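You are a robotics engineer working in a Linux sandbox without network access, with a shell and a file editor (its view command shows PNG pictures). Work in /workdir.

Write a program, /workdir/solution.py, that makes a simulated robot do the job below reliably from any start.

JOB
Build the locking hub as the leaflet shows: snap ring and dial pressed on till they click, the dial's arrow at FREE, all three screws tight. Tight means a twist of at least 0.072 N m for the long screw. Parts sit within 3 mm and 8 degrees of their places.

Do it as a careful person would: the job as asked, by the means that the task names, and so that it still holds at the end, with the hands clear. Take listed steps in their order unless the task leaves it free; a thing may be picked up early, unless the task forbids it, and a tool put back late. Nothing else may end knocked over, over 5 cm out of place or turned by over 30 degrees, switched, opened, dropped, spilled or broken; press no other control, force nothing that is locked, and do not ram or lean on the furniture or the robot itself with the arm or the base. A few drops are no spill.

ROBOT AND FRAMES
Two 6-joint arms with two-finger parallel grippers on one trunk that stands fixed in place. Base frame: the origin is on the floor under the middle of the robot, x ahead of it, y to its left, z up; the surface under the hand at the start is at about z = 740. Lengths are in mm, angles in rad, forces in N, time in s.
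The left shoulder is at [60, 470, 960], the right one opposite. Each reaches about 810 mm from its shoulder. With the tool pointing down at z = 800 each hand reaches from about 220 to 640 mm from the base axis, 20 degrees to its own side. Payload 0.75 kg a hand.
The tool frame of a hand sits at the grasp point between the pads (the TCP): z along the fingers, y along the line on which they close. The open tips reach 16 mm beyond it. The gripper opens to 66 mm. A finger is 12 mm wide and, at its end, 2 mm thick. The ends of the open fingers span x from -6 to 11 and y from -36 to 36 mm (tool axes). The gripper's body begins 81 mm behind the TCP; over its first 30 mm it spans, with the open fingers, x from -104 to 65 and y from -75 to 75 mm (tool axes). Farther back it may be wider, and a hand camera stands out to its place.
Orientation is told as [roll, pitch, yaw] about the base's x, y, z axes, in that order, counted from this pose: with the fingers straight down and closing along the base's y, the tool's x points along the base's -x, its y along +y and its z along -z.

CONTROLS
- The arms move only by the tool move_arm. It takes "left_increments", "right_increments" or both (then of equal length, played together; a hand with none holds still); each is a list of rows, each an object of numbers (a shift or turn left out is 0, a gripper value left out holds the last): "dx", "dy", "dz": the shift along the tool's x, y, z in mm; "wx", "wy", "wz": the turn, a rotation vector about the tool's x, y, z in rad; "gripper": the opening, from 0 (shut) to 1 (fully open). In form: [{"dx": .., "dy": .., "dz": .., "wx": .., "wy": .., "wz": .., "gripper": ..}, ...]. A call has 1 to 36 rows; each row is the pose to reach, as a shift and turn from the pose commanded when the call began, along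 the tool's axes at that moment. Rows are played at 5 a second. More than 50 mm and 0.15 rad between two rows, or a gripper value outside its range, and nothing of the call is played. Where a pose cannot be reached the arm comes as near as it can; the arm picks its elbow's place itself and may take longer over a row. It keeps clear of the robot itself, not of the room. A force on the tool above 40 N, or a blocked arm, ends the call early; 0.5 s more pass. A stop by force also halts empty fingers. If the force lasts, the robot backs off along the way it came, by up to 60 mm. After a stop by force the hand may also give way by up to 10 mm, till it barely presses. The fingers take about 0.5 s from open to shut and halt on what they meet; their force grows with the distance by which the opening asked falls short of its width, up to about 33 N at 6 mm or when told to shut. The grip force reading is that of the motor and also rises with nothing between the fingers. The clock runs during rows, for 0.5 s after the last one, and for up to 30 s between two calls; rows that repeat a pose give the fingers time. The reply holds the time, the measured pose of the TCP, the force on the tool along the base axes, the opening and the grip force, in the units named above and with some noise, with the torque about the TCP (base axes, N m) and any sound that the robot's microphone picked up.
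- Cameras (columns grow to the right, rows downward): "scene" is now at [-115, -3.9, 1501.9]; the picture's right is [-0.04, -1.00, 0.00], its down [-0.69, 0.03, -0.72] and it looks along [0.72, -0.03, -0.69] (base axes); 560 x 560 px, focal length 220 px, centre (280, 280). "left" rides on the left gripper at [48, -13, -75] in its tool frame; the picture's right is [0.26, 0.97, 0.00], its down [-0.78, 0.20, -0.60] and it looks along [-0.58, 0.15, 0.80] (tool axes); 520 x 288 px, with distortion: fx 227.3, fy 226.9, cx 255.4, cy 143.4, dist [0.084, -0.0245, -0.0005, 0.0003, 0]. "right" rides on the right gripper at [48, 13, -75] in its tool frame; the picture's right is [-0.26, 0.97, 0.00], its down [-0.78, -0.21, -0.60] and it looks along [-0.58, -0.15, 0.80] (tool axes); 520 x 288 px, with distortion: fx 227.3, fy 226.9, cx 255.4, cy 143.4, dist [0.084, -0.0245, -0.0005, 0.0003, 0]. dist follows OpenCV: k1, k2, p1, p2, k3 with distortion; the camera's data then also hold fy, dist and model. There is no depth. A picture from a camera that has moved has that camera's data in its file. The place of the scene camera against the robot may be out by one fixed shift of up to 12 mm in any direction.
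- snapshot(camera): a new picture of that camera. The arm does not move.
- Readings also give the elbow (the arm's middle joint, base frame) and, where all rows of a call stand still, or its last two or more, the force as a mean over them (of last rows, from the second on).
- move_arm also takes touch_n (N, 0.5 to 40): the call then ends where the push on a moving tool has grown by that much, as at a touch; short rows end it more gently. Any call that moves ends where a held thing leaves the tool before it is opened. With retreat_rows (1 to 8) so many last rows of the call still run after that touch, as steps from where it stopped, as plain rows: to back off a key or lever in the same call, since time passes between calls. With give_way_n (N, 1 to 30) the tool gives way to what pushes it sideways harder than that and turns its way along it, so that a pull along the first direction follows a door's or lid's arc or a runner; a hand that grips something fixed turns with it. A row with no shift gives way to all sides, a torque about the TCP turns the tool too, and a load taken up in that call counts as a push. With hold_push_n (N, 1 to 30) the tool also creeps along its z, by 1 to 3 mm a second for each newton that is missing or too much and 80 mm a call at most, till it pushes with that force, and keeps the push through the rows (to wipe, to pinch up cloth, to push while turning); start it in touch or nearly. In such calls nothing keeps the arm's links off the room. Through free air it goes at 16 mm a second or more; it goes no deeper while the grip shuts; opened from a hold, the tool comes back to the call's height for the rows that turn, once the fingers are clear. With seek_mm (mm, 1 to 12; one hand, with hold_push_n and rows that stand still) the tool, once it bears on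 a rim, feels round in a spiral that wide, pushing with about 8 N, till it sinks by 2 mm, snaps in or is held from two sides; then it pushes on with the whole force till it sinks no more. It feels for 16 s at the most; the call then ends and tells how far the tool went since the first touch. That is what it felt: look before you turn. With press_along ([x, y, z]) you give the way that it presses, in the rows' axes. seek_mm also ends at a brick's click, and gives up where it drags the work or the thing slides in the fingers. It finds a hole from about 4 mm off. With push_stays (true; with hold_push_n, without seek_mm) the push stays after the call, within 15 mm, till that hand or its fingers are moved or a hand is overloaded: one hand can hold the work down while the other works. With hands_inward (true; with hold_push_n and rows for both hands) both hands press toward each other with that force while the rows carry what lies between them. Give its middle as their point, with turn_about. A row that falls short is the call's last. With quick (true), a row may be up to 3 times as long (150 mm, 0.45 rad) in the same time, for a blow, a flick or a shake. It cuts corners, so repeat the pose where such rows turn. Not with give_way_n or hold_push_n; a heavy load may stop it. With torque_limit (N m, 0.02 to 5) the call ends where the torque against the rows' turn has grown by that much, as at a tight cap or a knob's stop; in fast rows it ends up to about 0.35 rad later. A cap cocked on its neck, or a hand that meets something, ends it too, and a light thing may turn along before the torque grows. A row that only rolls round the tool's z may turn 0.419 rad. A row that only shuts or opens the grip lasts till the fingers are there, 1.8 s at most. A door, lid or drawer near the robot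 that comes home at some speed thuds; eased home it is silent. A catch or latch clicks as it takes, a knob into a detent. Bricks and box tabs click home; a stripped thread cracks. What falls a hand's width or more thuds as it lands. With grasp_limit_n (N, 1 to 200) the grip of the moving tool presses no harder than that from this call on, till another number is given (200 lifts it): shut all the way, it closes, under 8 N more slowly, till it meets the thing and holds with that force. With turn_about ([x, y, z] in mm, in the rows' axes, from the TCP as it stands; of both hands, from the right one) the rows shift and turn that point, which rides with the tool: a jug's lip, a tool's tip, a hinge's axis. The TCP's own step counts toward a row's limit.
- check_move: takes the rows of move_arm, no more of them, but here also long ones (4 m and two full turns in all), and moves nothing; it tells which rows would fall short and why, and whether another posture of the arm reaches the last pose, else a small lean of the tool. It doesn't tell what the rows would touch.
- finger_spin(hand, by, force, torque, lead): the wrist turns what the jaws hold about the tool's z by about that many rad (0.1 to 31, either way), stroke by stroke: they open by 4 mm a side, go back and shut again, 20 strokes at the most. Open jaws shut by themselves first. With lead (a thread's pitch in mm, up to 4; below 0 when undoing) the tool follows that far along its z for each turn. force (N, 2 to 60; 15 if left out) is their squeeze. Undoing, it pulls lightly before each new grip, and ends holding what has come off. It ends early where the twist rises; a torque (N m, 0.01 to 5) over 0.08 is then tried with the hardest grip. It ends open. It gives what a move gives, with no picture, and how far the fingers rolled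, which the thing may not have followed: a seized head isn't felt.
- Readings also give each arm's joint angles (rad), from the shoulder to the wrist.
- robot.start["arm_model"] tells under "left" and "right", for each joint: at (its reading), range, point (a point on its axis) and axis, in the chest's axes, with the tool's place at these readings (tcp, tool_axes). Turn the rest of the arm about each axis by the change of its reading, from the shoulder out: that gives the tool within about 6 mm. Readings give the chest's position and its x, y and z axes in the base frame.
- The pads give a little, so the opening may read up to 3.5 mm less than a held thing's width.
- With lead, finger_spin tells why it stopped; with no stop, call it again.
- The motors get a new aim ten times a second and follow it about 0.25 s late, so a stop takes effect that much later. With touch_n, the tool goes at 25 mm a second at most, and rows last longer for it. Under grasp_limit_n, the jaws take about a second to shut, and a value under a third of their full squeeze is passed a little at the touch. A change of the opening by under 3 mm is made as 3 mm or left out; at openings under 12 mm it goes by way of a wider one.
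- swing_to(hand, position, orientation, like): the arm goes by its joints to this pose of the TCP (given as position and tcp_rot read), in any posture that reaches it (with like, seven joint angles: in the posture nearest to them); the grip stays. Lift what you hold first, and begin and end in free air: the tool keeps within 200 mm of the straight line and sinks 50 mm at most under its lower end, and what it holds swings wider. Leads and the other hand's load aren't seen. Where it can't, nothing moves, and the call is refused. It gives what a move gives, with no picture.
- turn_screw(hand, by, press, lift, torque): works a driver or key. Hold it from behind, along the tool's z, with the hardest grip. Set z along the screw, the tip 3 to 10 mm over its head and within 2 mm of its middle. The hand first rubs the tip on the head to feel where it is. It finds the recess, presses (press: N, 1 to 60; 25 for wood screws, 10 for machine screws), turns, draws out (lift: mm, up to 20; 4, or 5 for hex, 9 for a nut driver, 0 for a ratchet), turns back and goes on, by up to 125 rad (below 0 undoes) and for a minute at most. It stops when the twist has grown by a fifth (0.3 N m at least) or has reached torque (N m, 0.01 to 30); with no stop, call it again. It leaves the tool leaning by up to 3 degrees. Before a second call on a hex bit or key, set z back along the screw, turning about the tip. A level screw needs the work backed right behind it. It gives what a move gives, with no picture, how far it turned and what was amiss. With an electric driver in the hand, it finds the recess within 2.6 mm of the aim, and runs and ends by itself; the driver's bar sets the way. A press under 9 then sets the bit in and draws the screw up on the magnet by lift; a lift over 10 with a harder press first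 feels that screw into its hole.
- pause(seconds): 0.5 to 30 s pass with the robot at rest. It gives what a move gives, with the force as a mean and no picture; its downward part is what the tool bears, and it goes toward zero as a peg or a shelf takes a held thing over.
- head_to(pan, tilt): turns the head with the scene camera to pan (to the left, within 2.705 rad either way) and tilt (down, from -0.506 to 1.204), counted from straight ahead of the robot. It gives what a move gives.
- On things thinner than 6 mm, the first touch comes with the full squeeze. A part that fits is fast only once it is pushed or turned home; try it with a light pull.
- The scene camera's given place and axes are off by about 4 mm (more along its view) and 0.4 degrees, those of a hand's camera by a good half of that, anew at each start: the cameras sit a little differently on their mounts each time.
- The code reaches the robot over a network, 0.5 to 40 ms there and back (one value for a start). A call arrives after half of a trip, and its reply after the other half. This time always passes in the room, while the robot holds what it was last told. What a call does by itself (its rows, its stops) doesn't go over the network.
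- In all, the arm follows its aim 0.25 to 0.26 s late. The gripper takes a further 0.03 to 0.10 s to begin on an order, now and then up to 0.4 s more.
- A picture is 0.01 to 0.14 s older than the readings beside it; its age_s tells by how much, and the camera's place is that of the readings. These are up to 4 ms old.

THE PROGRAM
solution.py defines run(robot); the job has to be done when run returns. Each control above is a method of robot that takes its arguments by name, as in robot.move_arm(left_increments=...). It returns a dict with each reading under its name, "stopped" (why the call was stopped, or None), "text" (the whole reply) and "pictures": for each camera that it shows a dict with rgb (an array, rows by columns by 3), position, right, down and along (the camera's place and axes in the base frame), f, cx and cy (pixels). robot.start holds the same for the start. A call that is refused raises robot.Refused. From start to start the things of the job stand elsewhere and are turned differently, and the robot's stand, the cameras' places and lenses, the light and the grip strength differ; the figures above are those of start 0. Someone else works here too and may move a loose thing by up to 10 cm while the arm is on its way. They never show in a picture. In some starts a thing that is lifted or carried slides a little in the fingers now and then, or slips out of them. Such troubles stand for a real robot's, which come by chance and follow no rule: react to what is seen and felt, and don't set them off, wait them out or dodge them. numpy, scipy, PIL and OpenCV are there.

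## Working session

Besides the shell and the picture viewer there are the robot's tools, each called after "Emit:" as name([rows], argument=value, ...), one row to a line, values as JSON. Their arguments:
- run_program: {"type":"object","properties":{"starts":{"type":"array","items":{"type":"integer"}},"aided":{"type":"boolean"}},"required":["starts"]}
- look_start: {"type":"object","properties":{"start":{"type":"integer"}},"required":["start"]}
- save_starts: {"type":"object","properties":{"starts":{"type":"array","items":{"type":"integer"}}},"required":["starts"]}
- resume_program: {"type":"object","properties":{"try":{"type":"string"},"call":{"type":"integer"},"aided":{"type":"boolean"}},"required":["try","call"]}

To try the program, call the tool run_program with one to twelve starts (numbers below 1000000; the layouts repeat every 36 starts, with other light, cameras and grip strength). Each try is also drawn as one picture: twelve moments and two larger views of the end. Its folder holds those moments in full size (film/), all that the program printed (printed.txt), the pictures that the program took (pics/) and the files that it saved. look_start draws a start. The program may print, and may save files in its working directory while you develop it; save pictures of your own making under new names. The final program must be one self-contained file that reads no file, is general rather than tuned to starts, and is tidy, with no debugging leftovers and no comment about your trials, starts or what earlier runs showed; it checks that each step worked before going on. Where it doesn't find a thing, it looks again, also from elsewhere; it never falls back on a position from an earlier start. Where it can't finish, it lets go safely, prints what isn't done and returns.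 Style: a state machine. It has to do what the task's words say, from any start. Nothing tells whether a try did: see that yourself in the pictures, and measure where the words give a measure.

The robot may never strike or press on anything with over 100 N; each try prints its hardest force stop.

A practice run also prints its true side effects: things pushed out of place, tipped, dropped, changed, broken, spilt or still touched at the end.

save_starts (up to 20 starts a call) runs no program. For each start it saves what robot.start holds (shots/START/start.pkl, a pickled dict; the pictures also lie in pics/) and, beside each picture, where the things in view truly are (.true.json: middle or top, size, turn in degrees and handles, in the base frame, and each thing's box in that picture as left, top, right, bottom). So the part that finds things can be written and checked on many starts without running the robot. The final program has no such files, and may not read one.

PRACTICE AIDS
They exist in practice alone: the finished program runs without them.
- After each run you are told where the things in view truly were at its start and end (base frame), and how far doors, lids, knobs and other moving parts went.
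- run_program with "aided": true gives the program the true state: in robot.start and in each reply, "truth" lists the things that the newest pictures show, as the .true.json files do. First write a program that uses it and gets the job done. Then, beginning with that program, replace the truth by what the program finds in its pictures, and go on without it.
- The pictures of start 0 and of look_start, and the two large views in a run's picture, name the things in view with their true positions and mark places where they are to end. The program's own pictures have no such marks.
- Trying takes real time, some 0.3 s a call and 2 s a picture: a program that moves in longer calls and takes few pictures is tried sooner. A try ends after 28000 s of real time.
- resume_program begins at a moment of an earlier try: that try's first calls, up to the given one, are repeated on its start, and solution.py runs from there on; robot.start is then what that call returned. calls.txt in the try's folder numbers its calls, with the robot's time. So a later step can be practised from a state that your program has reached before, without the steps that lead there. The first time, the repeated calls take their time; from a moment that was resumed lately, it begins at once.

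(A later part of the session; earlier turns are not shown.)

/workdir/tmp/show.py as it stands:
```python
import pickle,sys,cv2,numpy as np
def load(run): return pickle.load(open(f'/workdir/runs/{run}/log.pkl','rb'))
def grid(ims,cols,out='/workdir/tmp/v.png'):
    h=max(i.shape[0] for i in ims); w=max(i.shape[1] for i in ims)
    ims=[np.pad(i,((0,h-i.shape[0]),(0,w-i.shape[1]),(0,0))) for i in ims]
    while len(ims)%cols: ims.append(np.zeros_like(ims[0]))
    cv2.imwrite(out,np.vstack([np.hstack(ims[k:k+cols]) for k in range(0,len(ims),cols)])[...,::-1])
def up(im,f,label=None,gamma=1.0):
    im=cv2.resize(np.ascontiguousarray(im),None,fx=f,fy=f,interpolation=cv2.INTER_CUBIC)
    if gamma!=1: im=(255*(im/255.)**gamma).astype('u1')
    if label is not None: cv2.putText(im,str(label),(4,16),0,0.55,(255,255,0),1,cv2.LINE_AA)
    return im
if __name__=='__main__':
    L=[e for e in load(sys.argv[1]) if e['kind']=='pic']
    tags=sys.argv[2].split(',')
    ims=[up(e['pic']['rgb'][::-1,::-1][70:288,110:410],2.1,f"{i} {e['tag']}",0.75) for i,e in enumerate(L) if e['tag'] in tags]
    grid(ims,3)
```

```bash
cd /workdir && cat src/f_plan.py src/h_work.py tmp/dev.py tmp/x3.py tmp/env.py
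```

```text
# ---------------------------------------------------------------- room and grips

HEADINGS = np.radians(np.arange(0, 360, 10))
LEANS = (0.0, 0.1, 0.2, 0.3, 0.38, 0.46, 0.54, 0.62, 0.7, 0.78)
HOVER = 45.0

# Points on the hand, each with the room that it needs.
FINGER_POINTS = np.array([[x, y, 17.6 - s, 0.5 + 0.08 * s] for s in (0, 4, 9, 15, 23, 33, 45, 60, 80)
                          for x in np.linspace(-1.5 - 0.36 * s, 8.3 + 0.2 * s, 3)
                          for y in (0.09 * s, min(2 + 0.4 * s, 24.0))])
BODY_POINTS = np.array([[x, y, -81, 9] for x in (-30, 0, 30) for y in np.arange(-75, 76, 25)]
                       + [[x, y, z, 7] for x, z in ((57, -68), (70, -85)) for y in (-27, 0, 27)]
                       + [[x, y, -81, 9] for x in (-104, -80, -55) for y in (-30, 0, 30)], float)
PAD = np.array([[x, 0, 18.2 - 0.122 * (8.3 - x) - s] for s in np.arange(0, 9, 0.5)
                for x in np.linspace(-1.5 - 0.36 * s, 8.3 + 0.2 * s, 21)])


def hand_points(opening):
    fingers = [np.c_[points, FINGER_POINTS[:, 3]] for points in on_fingers(FINGER_POINTS[:, :3], opening)]
    return np.vstack([*fingers, BODY_POINTS])


def block(T, top, radius=0.0, half=(0, 0)):
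    """Something that stands on the table: a box with rounded corners, or a cylinder."""
    return np.array([T[0, 3], T[1, 3], yaw_of(T), half[0], half[1], radius, top])


def gaps(P, blocks):
    """The distances from points to blocks; below zero inside."""
    x, y, yaw, half_x, half_y, radius, top = np.array(blocks).T
    dx, dy = P[:, :1] - x, P[:, 1:2] - y
    u = abs(dx * np.cos(yaw) + dy * np.sin(yaw)) - half_x
    v = abs(dy * np.cos(yaw) - dx * np.sin(yaw)) - half_y
    side = np.hypot(np.maximum(u, 0), np.maximum(v, 0)) + np.minimum(np.maximum(u, v), 0) - radius
    over = P[:, 2:3] - top
    return np.hypot(np.maximum(side, 0), np.maximum(over, 0)) + np.minimum(np.maximum(side, over), 0)


def clearance(T, points, blocks):
    return float((gaps(apply(T, points[:, :3]), blocks).min(1) - points[:, 3]).min())


def grip_pose(part, heading, lean, side=1, low=None):
    """The tool's pose in a part's frame, with the lowest few millimetres of the pads on the part's sides."""
    pad = PAD @ tool_axes(0, lean).T
    lowest = pad[:, 2].min()
    middle = pad[pad[:, 2] < lowest + 4.0, 0].mean()
    return pose(rot_z(heading) @ [-middle, side * part.aside, (part.low if low is None else low) - lowest],
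                tool_axes(heading, lean))


def raised(arm, T, level):
    """A pose over T at this height at least, drawn toward the shoulder as far as the reach needs."""
    T = shifted(T, UP * max(level - T[2, 3], 0))
    inward = polar(-4.0, arm.azimuth(T[:3, 3] - HAND * T[:3, 2]))
    while norm(T[:3, 3] - HAND * T[:3, 2] - arm.shoulder - arm.offsets[6:]) > 596.0:
        T = shifted(T, inward)
    return T


def ease(arm, T, points, blocks, rise=HOVER):
    """How comfortable a working pose is, from 0 up to 2, or below 0 if it will not do."""
    slack = arm.slack(T)
    if slack >= 0:
        slack = min(slack, arm.slack(shifted(T, UP * rise)) + 3.0)
    if slack < 0:
        return slack / 100.0 - 1.0
    room = clearance(T, points, blocks)
    return room / 100.0 - 0.01 if room < 0 else float(np.sqrt(min(slack / 25.0, 1.0)) + np.sqrt(min(room / 8.0, 1.0)))


def viewpoints(arm, target, distance, blocks, leans=(0.0, 0.2, 0.4, 0.6, 0.8)):
    """Poses from which the hand's camera sees a point just beyond the open fingers, with their headings."""
    sight = unit(np.array([-17.0, 0.0, 50.0]) - arm.mount[:3, 3])
    points, views = hand_points(OPENING), []
    for lean in leans:
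        for turn in np.arange(-1.2, 1.21, 0.2):
            R = tool_axes(arm.azimuth(target) + turn, lean)
            T = pose(target - R @ (arm.mount[:3, 3] + distance * sight), R)
            if arm.slack(T) > 3 and clearance(T, points, blocks) > 10:
                views.append((turn, lean, T))
    return views


# ---------------------------------------------------------------- the worker

RESTING = np.array([6.0, 6.0, 1.2, 0.006, 0.006, 0.15])
OFFSET_DOUBT = np.array([0.03, 0.015, 0.02, 0.035, 0.04, 0.035, 8.0, 8.0, 5.0])


class Worker:
    """What is known of the bench, and the things that the hands can do on it."""

    def __init__(self, robot):
        self.robot = robot
        self.arms = [Arm(robot, "left"), Arm(robot, "right")]
        self.parts, self.fitted = list_parts(), []
        self.base, self.fixtures = None, []
        self.sightings = {arm.side: [] for arm in self.arms}

    # -- room

    def blocks(self, without=None):
        """All that the hands have to keep clear of."""
        blocks = [block(pose([500, 0, 0]), TABLE, half=(900, 900)), *self.fixtures]
        if self.base is not None:
            blocks += [block(self.base, FLANGE - 18, half=(59, 71)), block(self.base, FLANGE, 48),
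                       block(self.base, FLANGE + 33, 10)]
        for part in self.parts:
            if part is not without and part.pose is not None:
                hull = part.hull(part.pose)
                middle = hull.mean(0)
                blocks.append(block(pose(middle), hull[:, 2].max(), np.hypot(*(hull - middle)[:, :2].T).max()))
        return blocks

    def travel(self, arm, T, opening=None):
        """Takes a hand to a pose, over everything on the way."""
        points, blocks = hand_points(max(arm.width, opening or 0)), self.blocks(arm.held and arm.held.part)
        if arm.held:
            points = np.vstack([points, np.c_[arm.held.part.hull(arm.held.pose), np.full(24, 2.0)]])
        routes = []
        for level in (0, 840, 870, 900, 930, 970, 1010):
            up, over = raised(arm, arm.tool, level), raised(arm, T, level)
            across = arm.joint_path(arm.joints(up), arm.joints(over))
            room = min(clearance(arm.true_pose(q), points, blocks) for q in across)
            ends = min(clearance(arm.tool, points, blocks), clearance(T, points, blocks))
            routes.append((min(room, 22.0 if level else ends + 5.0 if ends < 17 else 22.0), -level, up, across, over))
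            if room >= 22.0:
                break
        _, _, up, across, over = max(routes, key=lambda route: route[:2])
        path = arm.line_path(arm.tool, up, 25.0) + across + arm.line_path(over, T, 20.0)
        if arm.follow(path, opening):
            raise Trouble("the hand met something on its way")

    def park(self, arm):
        self.travel(arm, pose([300, -400 * arm.sign, 980], tool_axes(0.2 * arm.sign, 0)))

    def use(self, arm):
        """Clears the other hand out of this one's way."""
        for other in self.arms:
            if other is not arm and (other.tool[1, 3] * -other.sign < 370 or other.tool[2, 3] < 940):
                self.park(other)

    # -- the base, and the arms' errors

    def calibrate(self, arm, fit, picture):
        """Takes one more sighting of the base into the estimate of an arm's errors."""
        doubt = np.linalg.inv(fit.information + np.diag([1e-3] * 3 + [0.1] * 3)) * 0.3
        doubt += np.diag(np.square([0.25, 0.25, 0.3, 0.003, 0.003, 0.002]))
        sightings = self.sightings[arm.side]
        sightings.append((arm.q, arm.mount @ inv(picture.place) @ fit.pose, np.linalg.inv(np.linalg.cholesky(doubt))))

        def misses(offsets):
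            arm.offsets = offsets
            return np.concatenate([offsets / OFFSET_DOUBT] + [scale @ untwist(inv(self.base) @ arm.true_pose(q) @ seen)
                                                              for q, seen, scale in sightings])

        arm.offsets = least_squares(misses, arm.offsets, x_scale=OFFSET_DOUBT, loss="soft_l1", f_scale=2.0).x
        arm.tool = arm.true_pose(arm.q)

    def study_base(self, arm):
        """Looks at the base from several sides, to learn how the arm's readings err."""
        self.use(arm)
        wishes = [(0.0, 0.0, 215), (0.0, 0.6, 150), (-0.8, 0.3, 150), (0.8, 0.3, 150), (0.0, 0.0, 140)]
        for turn, lean, distance in wishes:
            views = viewpoints(arm, self.base[:3, 3], distance, self.blocks())
            self.travel(arm, min(views, key=lambda v: abs(v[0] - turn) + 2 * abs(v[1] - lean))[2], OPENING)
            picture = arm.look()
            if self.sightings[arm.side]:
                fit = spot(BASE, [picture], self.base, 8, [4, 4, 4, 0.03, 0.03, 0.03], tries=2)
            else:
                fit = spot(BASE, [picture], self.base, 45, [9, 9, 15, 0.08, 0.08, 0.1], tries=4)
                fit = Fit(BASE, [picture], fit.pose, [9, 9, 15, 0.08, 0.08, 0.1])
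            say('base', arm.side, picture.index, round(fit.score, 2), untwist(inv(self.base) @ fit.pose))
            if fit.score > 0.55:
                self.calibrate(arm, fit, picture)
        say('offsets', arm.offsets * np.r_[[100] * 6, 1, 1, 1])
        if len(self.sightings[arm.side]) < 3:
            raise Trouble("the base is not seen clearly")


import pickle as _pk
np.set_printoptions(precision=2, suppress=True, linewidth=190)
LOG = []
class Rec:
    """dev wrapper: counts calls, keeps replies"""
    def __init__(s, robot, n=0):
        s._r = robot; s.n = n; s.start = robot.start; s.Refused = robot.Refused; s.truth = {}
    def __getattr__(s, name):
        if name.startswith('_'): raise AttributeError(name)
        f = getattr(s._r, name)
        def call(**kw):
            r = f(**kw); s.n += 1
            if r.get('truth'): s.truth = r['truth']
            if r.get('stopped'): print('  [%d] stopped: %s' % (s.n, r['stopped']))
            return r
        return call
def extra(r):
    skip = ('t:', 'left_', 'right_', 'chest', 'head pan', 'right joints', 'left joints')
    return ' | '.join(l for l in r['text'].split('\n') if not l.startswith(skip))
_out = open('dbg.txt', 'w')
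def say(*a):
    print(*a, file=_out); _out.flush()
PICS = []
_look = Arm.look
def look(self):
    raw = self.robot.snapshot; box = {}
    class R:
        def snapshot(s, **k):
            r = raw(**k); box['r'] = r; return r
    keep = self.robot; self.robot = R()
    try: p = _look(self)
    finally: self.robot = keep
    p.index = len(PICS)
    PICS.append(dict(side=self.side, pic=box['r']['pictures'][self.side], place=p.place.copy(), tool=self.tool.copy(), q=self.q.copy(), width=self.width,
                     truth=box['r'].get('truth'), call=keep.n, mount=self.mount.copy()))
    with open('pics.pkl', 'ab') as f: _pk.dump(PICS[-1], f)
    return p
Arm.look = look
MOVES = []
_follow = Arm.follow
def follow(self, path, opening=None, free=True, **o):
    q0 = self.q.copy(); r = _follow(self, path, opening, free, **o)
    with open('moves.pkl', 'ab') as f:
        _pk.dump(dict(side=self.side, q0=q0, goal=path[-1], q=self.q.copy(), way=self.way.copy(), n=len(path), free=free, stop=r, force=self.force, call=self.robot.n,
                      err=self.tool[:3, 3] - self.true_pose(path[-1])[:3, 3], cmd=self.command.copy()), f)
    return r
Arm.follow = follow
import os, copy
BASES = {0:(497,-68),1:(440,142),2:(447,82),3:(497,-22),4:(497,-15),5:(490,-22),6:(555,37),7:(482,132),8:(444,35),9:(552,35),10:(502,87),11:(500,82),12:(447,-65),13:(505,-72)}
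def tpose(t):
    return pose([*t['centre'][:2], t['foot_top_z'][0]], rot_z(np.radians(t['yaw']) + np.pi / 2))
def note_truth(w, truth):
    """dev: coarse places from the truth"""
    seen = {}
    for t in truth:
        n = t['name']
        if n in ('gear board', 'long screw holder', 'screwdriver holder', 'stubby screwdriver'): w.fx[n] = t
        else: seen.setdefault(n, []).append(t)
    for n, ts in seen.items():
        for t in ts:
            ps = [p for p in w.parts if p.name == n]
            if any(p.pose is not None and norm(p.pose[:2, 3] - t['centre'][:2]) < 20 for p in ps): continue
            for p in ps:
                if p.pose is None: p.pose = tpose(t); break
    F = []
    for n, t in w.fx.items():
        T = pose(t['centre'], rot_z(np.radians(t['yaw'])))
        if n == 'gear board': F += [block(T, 752, half=(100, 75))]
        elif n == 'long screw holder': F += [block(T, 792, half=(70, 15)), block(T, 750, half=(70, 30))]
        elif n == 'screwdriver holder': F += [block(T, 780, half=(25, 25))]
        else: F += [block(T, t['foot_top_z'][1], 22)]
    w.fixtures = F
def checkpoint(w, tag):
    r = w.robot; w.robot = None
    for a in w.arms: a.robot = None
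    _pk.dump((r.n, w.__dict__ | dict(arms=[dict(a.__dict__, held=a.held and dict(a.held.__dict__, part=w.parts.index(a.held.part))) for a in w.arms],
        parts=[p.pose for p in w.parts], fitted=[w.parts.index(p) for p in w.fitted])), open('ck_%s.pkl' % tag, 'wb'))
    w.robot = r
    for a in w.arms: a.robot = r
    say('CHECKPOINT', tag, 'call', r.n)
def restore(robot, path):
    n, d = _pk.load(open(path, 'rb')); robot.n = n
    w = Worker(robot)
    for p, T in zip(w.parts, d['parts']): p.pose = T
    for a, s in zip(w.arms, d['arms']):
        a.__dict__.update(s); a.robot = robot
        if s['held']: a.held = Hold.__new__(Hold); a.held.__dict__.update(s['held'], part=w.parts[s['held']['part']])
    w.__dict__.update({k: v for k, v in d.items() if k not in ('arms', 'parts', 'fitted', 'robot')}); w.fitted = [w.parts[k] for k in d['fitted']]
    return w
def true_of(robot, name, near=None, cam='scene'):
    ts = [t for t in robot.truth if t['name'] == name]
    if near is not None: ts = sorted(ts, key=lambda t: norm(np.array(t['centre'][:2]) - near[:2]))[:1]
    return [(t['centre'], t['yaw'], t['tilt'], t['foot_top_z']) for t in ts]
def run(robot):
    robot=Rec(robot); w=Worker(robot); w.fx={}
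    for arm in w.arms: arm.mount,sc=fit_mount(robot.start['pictures'][arm.side],arm.sign,arm.width); say(sc)
    note_truth(w,robot.start['truth'])
    w.base=pose([*BASES[LAYOUT],FLANGE])
    for arm in w.arms: w.study_base(arm); note_truth(w,robot.truth)
    w.park(w.arms[1]); robot.snapshot(camera='scene'); note_truth(w,robot.truth); w.park(w.arms[1])
    say([(p.name,p.pose is not None) for p in w.parts],w.fx.keys())
    checkpoint(w,'cal')
LAYOUT=9
import sys,glob; sys.path.insert(0,'/workdir/tmp')
from show import *
for f in sorted(glob.glob('/workdir/src/*.py')): exec(compile(open(f).read(),f,'exec'))
np.set_printoptions(precision=2,suppress=True,linewidth=190)
exec(open('/workdir/tmp/vdraw.py').read())
def stream(path):
    out=[]
    with open(path,'rb') as f:
        while True:
            try: out.append(pickle.load(f))
            except EOFError: return out
def last_run(k=-1): return sorted(glob.glob('/workdir/runs/*'))[k]
def mk(e,block=True):
    p=Picture(e['pic'],e['place'])
    if block:
        for H in FINGER_HULLS:
            for V in on_fingers(H,e['width']): p.block(apply(e['tool'],V))
    return p
```

View /workdir/start0/pics/000_scene.png

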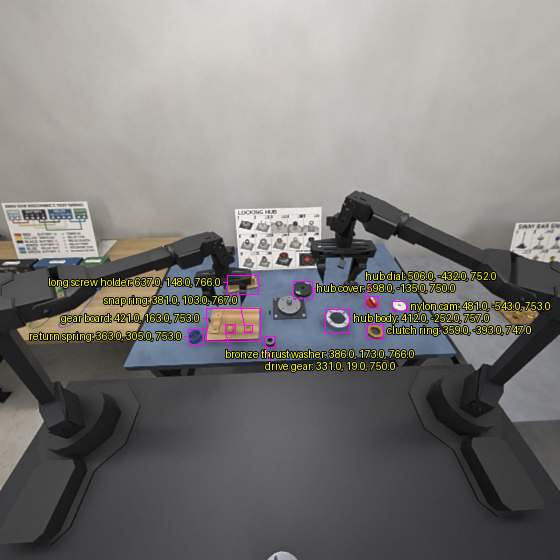

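```bash
cd /workdir && python3 - <<'E'
import json,glob
for s in (9,):
    for f in sorted(glob.glob(f'shots/{s}/**/*.true.json',recursive=True)):
        print(f)
        d=json.load(open(f))
        for t in (d if isinstance(d,list) else d.get('things',d)):
            print('  ',t)
E
ls runs/003_start0 runs/003_start0/pics runs/002_start1/* runs/004_start2/pics runs/005_start2/pics | head -80; cat tmp/show.py tmp/s2.py tmp/s3.py tmp/vdraw.py
```

```text
shots/9/pics/000_left.true.json
   {'name': 'dowel pin', 'centre': [529.0, 403.0, 753.0], 'size': [8.0, 8.0, 26.0], 'yaw': 177.0, 'tilt': 0, 'foot_top_z': [740.0, 766.0], 'box': [298, 119, 305, 130]}
   {'name': 'dowel pin', 'centre': [682.0, 215.0, 753.0], 'size': [8.0, 8.0, 26.0], 'yaw': 69.0, 'tilt': 0, 'foot_top_z': [740.0, 766.0], 'box': [173, 161, 182, 172]}
   {'name': 'bronze thrust washer', 'centre': [436.0, 285.0, 766.0], 'size': [38.0, 38.0, 4.0], 'yaw': -92.0, 'tilt': 0, 'foot_top_z': [764.0, 768.0], 'box': [228, 27, 259, 61]}
   {'name': 'drive gear', 'centre': [412.0, 28.0, 750.0], 'size': [38.0, 37.0, 20.0], 'yaw': -52.0, 'tilt': 0, 'foot_top_z': [740.0, 760.0]}
   {'name': 'return spring', 'centre': [472.0, 133.0, 753.0], 'size': [49.0, 49.0, 26.0], 'yaw': 32.0, 'tilt': 0, 'foot_top_z': [740.0, 766.0], 'box': [96, 10, 147, 57]}
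   {'name': 'hub body', 'centre': [451.0, -184.0, 757.0], 'size': [90.0, 90.0, 34.0], 'yaw': -75.0, 'tilt': 0, 'foot_top_z': [740.0, 774.0]}
   {'name': 'clutch ring', 'centre': [405.0, -306.0, 747.0], 'size': [67.0, 59.0, 14.0], 'yaw': 58.0, 'tilt': 0, 'foot_top_z': [740.0, 754.0]}
   {'name': 'nylon cam', 'centre': [590.0, -383.0, 753.0], 'size': [54.0, 54.0, 26.0], 'yaw': 74.0, 'tilt': 0, 'foot_top_z': [740.0, 766.0]}
   {'name': 'hub cover', 'centre': [661.0, -126.0, 750.0], 'size': [90.0, 90.0, 20.0], 'yaw': 86.0, 'tilt': 0, 'foot_top_z': [740.0, 760.0]}
   {'name': 'snap ring', 'centre': [429.0, 216.0, 767.0], 'size': [28.0, 28.0, 6.0], 'yaw': -92.0, 'tilt': 0, 'foot_top_z': [764.0, 770.0], 'box': [174, 5, 200, 34]}
   {'name': 'long screw', 'centre': [597.0, 320.0, 784.0], 'size': [9.0, 9.0, 64.0], 'yaw': -85.0, 'tilt': 0, 'foot_top_z': [752.0, 816.0], 'box': [234, 158, 240, 171]}
   {'name': 'long screw', 'centre': [601.0, 280.0, 784.0], 'size': [9.0, 9.0, 64.0], 'yaw': -85.0, 'tilt': 0, 'foot_top_z': [752.0, 816.0], 'box': [208, 153, 216, 166]}
   {'name': 'long screw', 'centre': [604.0, 240.0, 784.0], 'size': [9.0, 9.0, 64.0], 'yaw': -85.0, 'tilt': 0, 'foot_top_z': [752.0, 816.0], 'box': [181, 149, 190, 162]}
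   {'name': 'hub dial', 'centre': [519.0, -293.0, 752.0], 'size': [53.0, 53.0, 25.0], 'yaw': -135.0, 'tilt': 0, 'foot_top_z': [740.0, 765.0]}
   {'name': 'gear board', 'centre': [470.0, 274.0, 753.0], 'size': [200.0, 150.0, 27.0], 'yaw': -92.0, 'tilt': 0, 'foot_top_z': [740.0, 767.0], 'box': [154, -4, 322, 128]}
   {'name': 'long screw holder', 'centre': [601.0, 280.0, 766.0], 'size': [140.0, 60.0, 52.0], 'yaw': -85.0, 'tilt': 0, 'foot_top_z': [740.0, 792.0], 'box': [176, 116, 262, 167]}
shots/9/pics/000_right.true.json
   {'name': 'dowel pin', 'centre': [529.0, 403.0, 753.0], 'size': [8.0, 8.0, 26.0], 'yaw': 177.0, 'tilt': 0, 'foot_top_z': [740.0, 766.0]}
   {'name': 'dowel pin', 'centre': [682.0, 215.0, 753.0], 'size': [8.0, 8.0, 26.0], 'yaw': 69.0, 'tilt': 0, 'foot_top_z': [740.0, 766.0], 'box': [468, 184, 483, 197]}
   {'name': 'bronze thrust washer', 'centre': [436.0, 285.0, 766.0], 'size': [38.0, 38.0, 4.0], 'yaw': -92.0, 'tilt': 0, 'foot_top_z': [764.0, 768.0]}
   {'name': 'drive gear', 'centre': [412.0, 28.0, 750.0], 'size': [38.0, 37.0, 20.0], 'yaw': -52.0, 'tilt': 0, 'foot_top_z': [740.0, 760.0], 'box': [359, 34, 401, 73]}
   {'name': 'return spring', 'centre': [472.0, 133.0, 753.0], 'size': [49.0, 49.0, 26.0], 'yaw': 32.0, 'tilt': 0, 'foot_top_z': [740.0, 766.0], 'box': [443, 63, 499, 81]}
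   {'name': 'hub body', 'centre': [451.0, -184.0, 757.0], 'size': [90.0, 90.0, 34.0], 'yaw': -75.0, 'tilt': 0, 'foot_top_z': [740.0, 774.0], 'box': [183, 72, 250, 138]}
   {'name': 'clutch ring', 'centre': [405.0, -306.0, 747.0], 'size': [67.0, 59.0, 14.0], 'yaw': 58.0, 'tilt': 0, 'foot_top_z': [740.0, 754.0], 'box': [101, 62, 156, 106]}
   {'name': 'nylon cam', 'centre': [590.0, -383.0, 753.0], 'size': [54.0, 54.0, 26.0], 'yaw': 74.0, 'tilt': 0, 'foot_top_z': [740.0, 766.0], 'box': [132, 170, 146, 184]}
   {'name': 'hub cover', 'centre': [661.0, -126.0, 750.0], 'size': [90.0, 90.0, 20.0], 'yaw': 86.0, 'tilt': 0, 'foot_top_z': [740.0, 760.0], 'box': [254, 173, 299, 208]}
   {'name': 'snap ring', 'centre': [429.0, 216.0, 767.0], 'size': [28.0, 28.0, 6.0], 'yaw': -92.0, 'tilt': 0, 'foot_top_z': [764.0, 770.0]}
   {'name': 'long screw', 'centre': [597.0, 320.0, 784.0], 'size': [9.0, 9.0, 64.0], 'yaw': -85.0, 'tilt': 0, 'foot_top_z': [752.0, 816.0]}
   {'name': 'long screw', 'centre': [601.0, 280.0, 784.0], 'size': [9.0, 9.0, 64.0], 'yaw': -85.0, 'tilt': 0, 'foot_top_z': [752.0, 816.0]}
   {'name': 'long screw', 'centre': [604.0, 240.0, 784.0], 'size': [9.0, 9.0, 64.0], 'yaw': -85.0, 'tilt': 0, 'foot_top_z': [752.0, 816.0]}
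   {'name': 'hub dial', 'centre': [519.0, -293.0, 752.0], 'size': [53.0, 53.0, 25.0], 'yaw': -135.0, 'tilt': 0, 'foot_top_z': [740.0, 765.0], 'box': [183, 140, 187, 153]}
   {'name': 'gear board', 'centre': [470.0, 274.0, 753.0], 'size': [200.0, 150.0, 27.0], 'yaw': -92.0, 'tilt': 0, 'foot_top_z': [740.0, 767.0], 'box': [499, 25, 529, 82]}
   {'name': 'long screw holder', 'centre': [601.0, 280.0, 766.0], 'size': [140.0, 60.0, 52.0], 'yaw': -85.0, 'tilt': 0, 'foot_top_z': [740.0, 792.0], 'box': [481, 165, 528, 184]}
shots/9/pics/000_scene.true.json
   {'name': 'dowel pin', 'centre': [529.0, 403.0, 753.0], 'size': [8.0, 8.0, 26.0], 'yaw': 177.0, 'tilt': 0, 'foot_top_z': [740.0, 766.0]}
   {'name': 'dowel pin', 'centre': [682.0, 215.0, 753.0], 'size': [8.0, 8.0, 26.0], 'yaw': 69.0, 'tilt': 0, 'foot_top_z': [740.0, 766.0]}
   {'name': 'bronze thrust washer', 'centre': [436.0, 285.0, 766.0], 'size': [38.0, 38.0, 4.0], 'yaw': -92.0, 'tilt': 0, 'foot_top_z': [764.0, 768.0], 'box': [209, 328, 220, 337]}
   {'name': 'drive gear', 'centre': [412.0, 28.0, 750.0], 'size': [38.0, 37.0, 20.0], 'yaw': -52.0, 'tilt': 0, 'foot_top_z': [740.0, 760.0], 'box': [278, 338, 288, 350]}
   {'name': 'return spring', 'centre': [472.0, 133.0, 753.0], 'size': [49.0, 49.0, 26.0], 'yaw': 32.0, 'tilt': 0, 'foot_top_z': [740.0, 766.0], 'box': [250, 322, 263, 336]}
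   {'name': 'hub body', 'centre': [451.0, -184.0, 757.0], 'size': [90.0, 90.0, 34.0], 'yaw': -75.0, 'tilt': 0, 'foot_top_z': [740.0, 774.0], 'box': [328, 324, 354, 350]}
   {'name': 'clutch ring', 'centre': [405.0, -306.0, 747.0], 'size': [67.0, 59.0, 14.0], 'yaw': 58.0, 'tilt': 0, 'foot_top_z': [740.0, 754.0], 'box': [366, 343, 386, 359]}
   {'name': 'nylon cam', 'centre': [590.0, -383.0, 753.0], 'size': [54.0, 54.0, 26.0], 'yaw': 74.0, 'tilt': 0, 'foot_top_z': [740.0, 766.0], 'box': [377, 307, 392, 318]}
   {'name': 'hub cover', 'centre': [661.0, -126.0, 750.0], 'size': [90.0, 90.0, 20.0], 'yaw': 86.0, 'tilt': 0, 'foot_top_z': [740.0, 760.0]}
   {'name': 'snap ring', 'centre': [429.0, 216.0, 767.0], 'size': [28.0, 28.0, 6.0], 'yaw': -92.0, 'tilt': 0, 'foot_top_z': [764.0, 770.0], 'box': [229, 331, 236, 338]}
   {'name': 'long screw', 'centre': [597.0, 320.0, 784.0], 'size': [9.0, 9.0, 64.0], 'yaw': -85.0, 'tilt': 0, 'foot_top_z': [752.0, 816.0]}
   {'name': 'long screw', 'centre': [601.0, 280.0, 784.0], 'size': [9.0, 9.0, 64.0], 'yaw': -85.0, 'tilt': 0, 'foot_top_z': [752.0, 816.0]}
   {'name': 'long screw', 'centre': [604.0, 240.0, 784.0], 'size': [9.0, 9.0, 64.0], 'yaw': -85.0, 'tilt': 0, 'foot_top_z': [752.0, 816.0]}
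   {'name': 'hub dial', 'centre': [519.0, -293.0, 752.0], 'size': [53.0, 53.0, 25.0], 'yaw': -135.0, 'tilt': 0, 'foot_top_z': [740.0, 765.0], 'box': [359, 319, 373, 332]}
   {'name': 'gear board', 'centre': [470.0, 274.0, 753.0], 'size': [200.0, 150.0, 27.0], 'yaw': -92.0, 'tilt': 0, 'foot_top_z': [740.0, 767.0], 'box': [188, 311, 249, 347]}
   {'name': 'long screw holder', 'centre': [601.0, 280.0, 766.0], 'size': [140.0, 60.0, 52.0], 'yaw': -85.0, 'tilt': 0, 'foot_top_z': [740.0, 792.0], 'box': [209, 294, 244, 310]}
runs/002_start1/pics:
000_left.json
000_left.png
000_right.json
000_right.png
000_scene.json
000_scene.png

runs/003_start0:
calls.txt
film
film.png
pics
printed.txt
solution.py

runs/003_start0/pics:
000_left.json
000_left.png
000_right.json
000_right.png
000_scene.json
000_scene.png
003_right.json
003_right.png
006_right.json
006_right.png
008_right.json
008_right.png
010_right.json
010_right.png
012_right.json
012_right.png
015_right.json
015_right.png
017_right.json
017_right.png

runs/004_start2/pics:
000_left.json
000_left.png
000_right.json
000_right.png
000_scene.json
000_scene.png
003_scene.json
003_scene.png

runs/005_start2/pics:
000_left.json
000_left.png
000_right.json
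000_right.png
000_scene.json
000_scene.png
003_left.json
003_left.png
006_left.json
006_left.png
008_left.json
008_left.png
010_left.json
010_left.png
012_left.json
012_left.png
014_left.json
014_left.png
017_left.json
017_left.png
019_left.json
019_left.png
021_left.json
021_left.png
023_left.json
023_left.png
028_right.json
028_right.png
030_right.json
030_right.png
033_right.json
import pickle,sys,cv2,numpy as np
def load(run): return pickle.load(open(f'/workdir/runs/{run}/log.pkl','rb'))
def grid(ims,cols,out='/workdir/tmp/v.png'):
    h=max(i.shape[0] for i in ims); w=max(i.shape[1] for i in ims)
    ims=[np.pad(i,((0,h-i.shape[0]),(0,w-i.shape[1]),(0,0))) for i in ims]
    while len(ims)%cols: ims.append(np.zeros_like(ims[0]))
    cv2.imwrite(out,np.vstack([np.hstack(ims[k:k+cols]) for k in range(0,len(ims),cols)])[...,::-1])
def up(im,f,label=None,gamma=1.0):
    im=cv2.resize(np.ascontiguousarray(im),None,fx=f,fy=f,interpolation=cv2.INTER_CUBIC)
    if gamma!=1: im=(255*(im/255.)**gamma).astype('u1')
    if label is not None: cv2.putText(im,str(label),(4,16),0,0.55,(255,255,0),1,cv2.LINE_AA)
    return im
if __name__=='__main__':
    L=[e for e in load(sys.argv[1]) if e['kind']=='pic']
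    tags=sys.argv[2].split(',')
    ims=[up(e['pic']['rgb'][::-1,::-1][70:288,110:410],2.1,f"{i} {e['tag']}",0.75) for i,e in enumerate(L) if e['tag'] in tags]
    grid(ims,3)
import sys; sys.path.insert(0,'tmp')
from show import *
L=[e for e in load(sys.argv[1]) if e['kind']=='pic']
idx=[int(x) for x in sys.argv[2].split(',')]
grid([up(L[i]['pic']['rgb'][::-1,::-1][70:288,110:410],2.1,f"{i} {L[i]['tag']}",0.7) for i in idx],3)
print([(i,e['tag']) for i,e in enumerate(L)][::5])
import sys; sys.path.insert(0,'tmp')
from show import *
L=[e for e in load(sys.argv[1]) if e['kind']=='pic']
idx=[int(x) for x in sys.argv[2].split(',')]
grid([up(L[i]['pic']['rgb'][::-1,::-1][90:270,170:350],2.6,f"{i} {L[i]['tag']}",0.7) for i in idx],4)
def draw(p,f,crop=150,z=3,label=None,shape=None,T=None):
    shape=shape or f.shape; T=f.pose if T is None else T
    E=shape.outline(apply(inv(T),p.place[:3,3])); uv=p.project(apply(T,E[:,:3])); ok=p.clear(uv)
    im=cv2.resize((255*(p.rgb/255)**.75).astype('u1'),None,fx=z,fy=z,interpolation=cv2.INTER_CUBIC)
    for (u,v),o in zip((uv+.5)*z-.5,ok): cv2.circle(im,(int(round(u)),int(round(v))),1,(255,0,255) if o else (0,120,120),-1)
    c=(p.project(apply(T,E[:,:3].mean(0)))*z).astype(int); k=int(crop*z)
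    x0=int(np.clip(c[0]-k//2,0,im.shape[1]-k)); y0=int(np.clip(c[1]-k//2,0,im.shape[0]-k))
    im=im[y0:y0+k,x0:x0+k][::-1,::-1].copy()
    if label is not None: cv2.putText(im,str(label),(4,16),0,0.5,(255,255,0),1,cv2.LINE_AA)
    return im
```

```bash
cd /workdir && python3 - <<'E'
import cv2,glob,numpy as np
fs=sorted(glob.glob('runs/003_start0/pics/0*_right.png'))[1:]+sorted(glob.glob('runs/005_start2/pics/0*.png'))[3:]
print(fs)
ims=[cv2.resize(cv2.imread(f)[::-1,::-1],None,fx=.62,fy=.62,interpolation=cv2.INTER_AREA) for f in fs]
for i,im in enumerate(ims): cv2.putText(im,fs[i][5:8]+fs[i][-14:-4],(3,14),0,.45,(0,255,255),1)
while len(ims)%5: ims.append(ims[0]*0)
cv2.imwrite('tmp/v.png',np.vstack([np.hstack(ims[k:k+5]) for k in range(0,len(ims),5)]))
E
```

```text
['runs/003_start0/pics/003_right.png', 'runs/003_start0/pics/006_right.png', 'runs/003_start0/pics/008_right.png', 'runs/003_start0/pics/010_right.png', 'runs/003_start0/pics/012_right.png', 'runs/003_start0/pics/015_right.png', 'runs/003_start0/pics/017_right.png', 'runs/005_start2/pics/003_left.png', 'runs/005_start2/pics/006_left.png', 'runs/005_start2/pics/008_left.png', 'runs/005_start2/pics/010_left.png', 'runs/005_start2/pics/012_left.png', 'runs/005_start2/pics/014_left.png', 'runs/005_start2/pics/017_left.png', 'runs/005_start2/pics/019_left.png', 'runs/005_start2/pics/021_left.png', 'runs/005_start2/pics/023_left.png', 'runs/005_start2/pics/028_right.png', 'runs/005_start2/pics/030_right.png', 'runs/005_start2/pics/033_right.png', 'runs/005_start2/pics/035_right.png', 'runs/005_start2/pics/037_right.png', 'runs/005_start2/pics/039_right.png', 'runs/005_start2/pics/041_right.png', 'runs/005_start2/pics/044_right.png', 'runs/005_start2/pics/046_right.png']
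```

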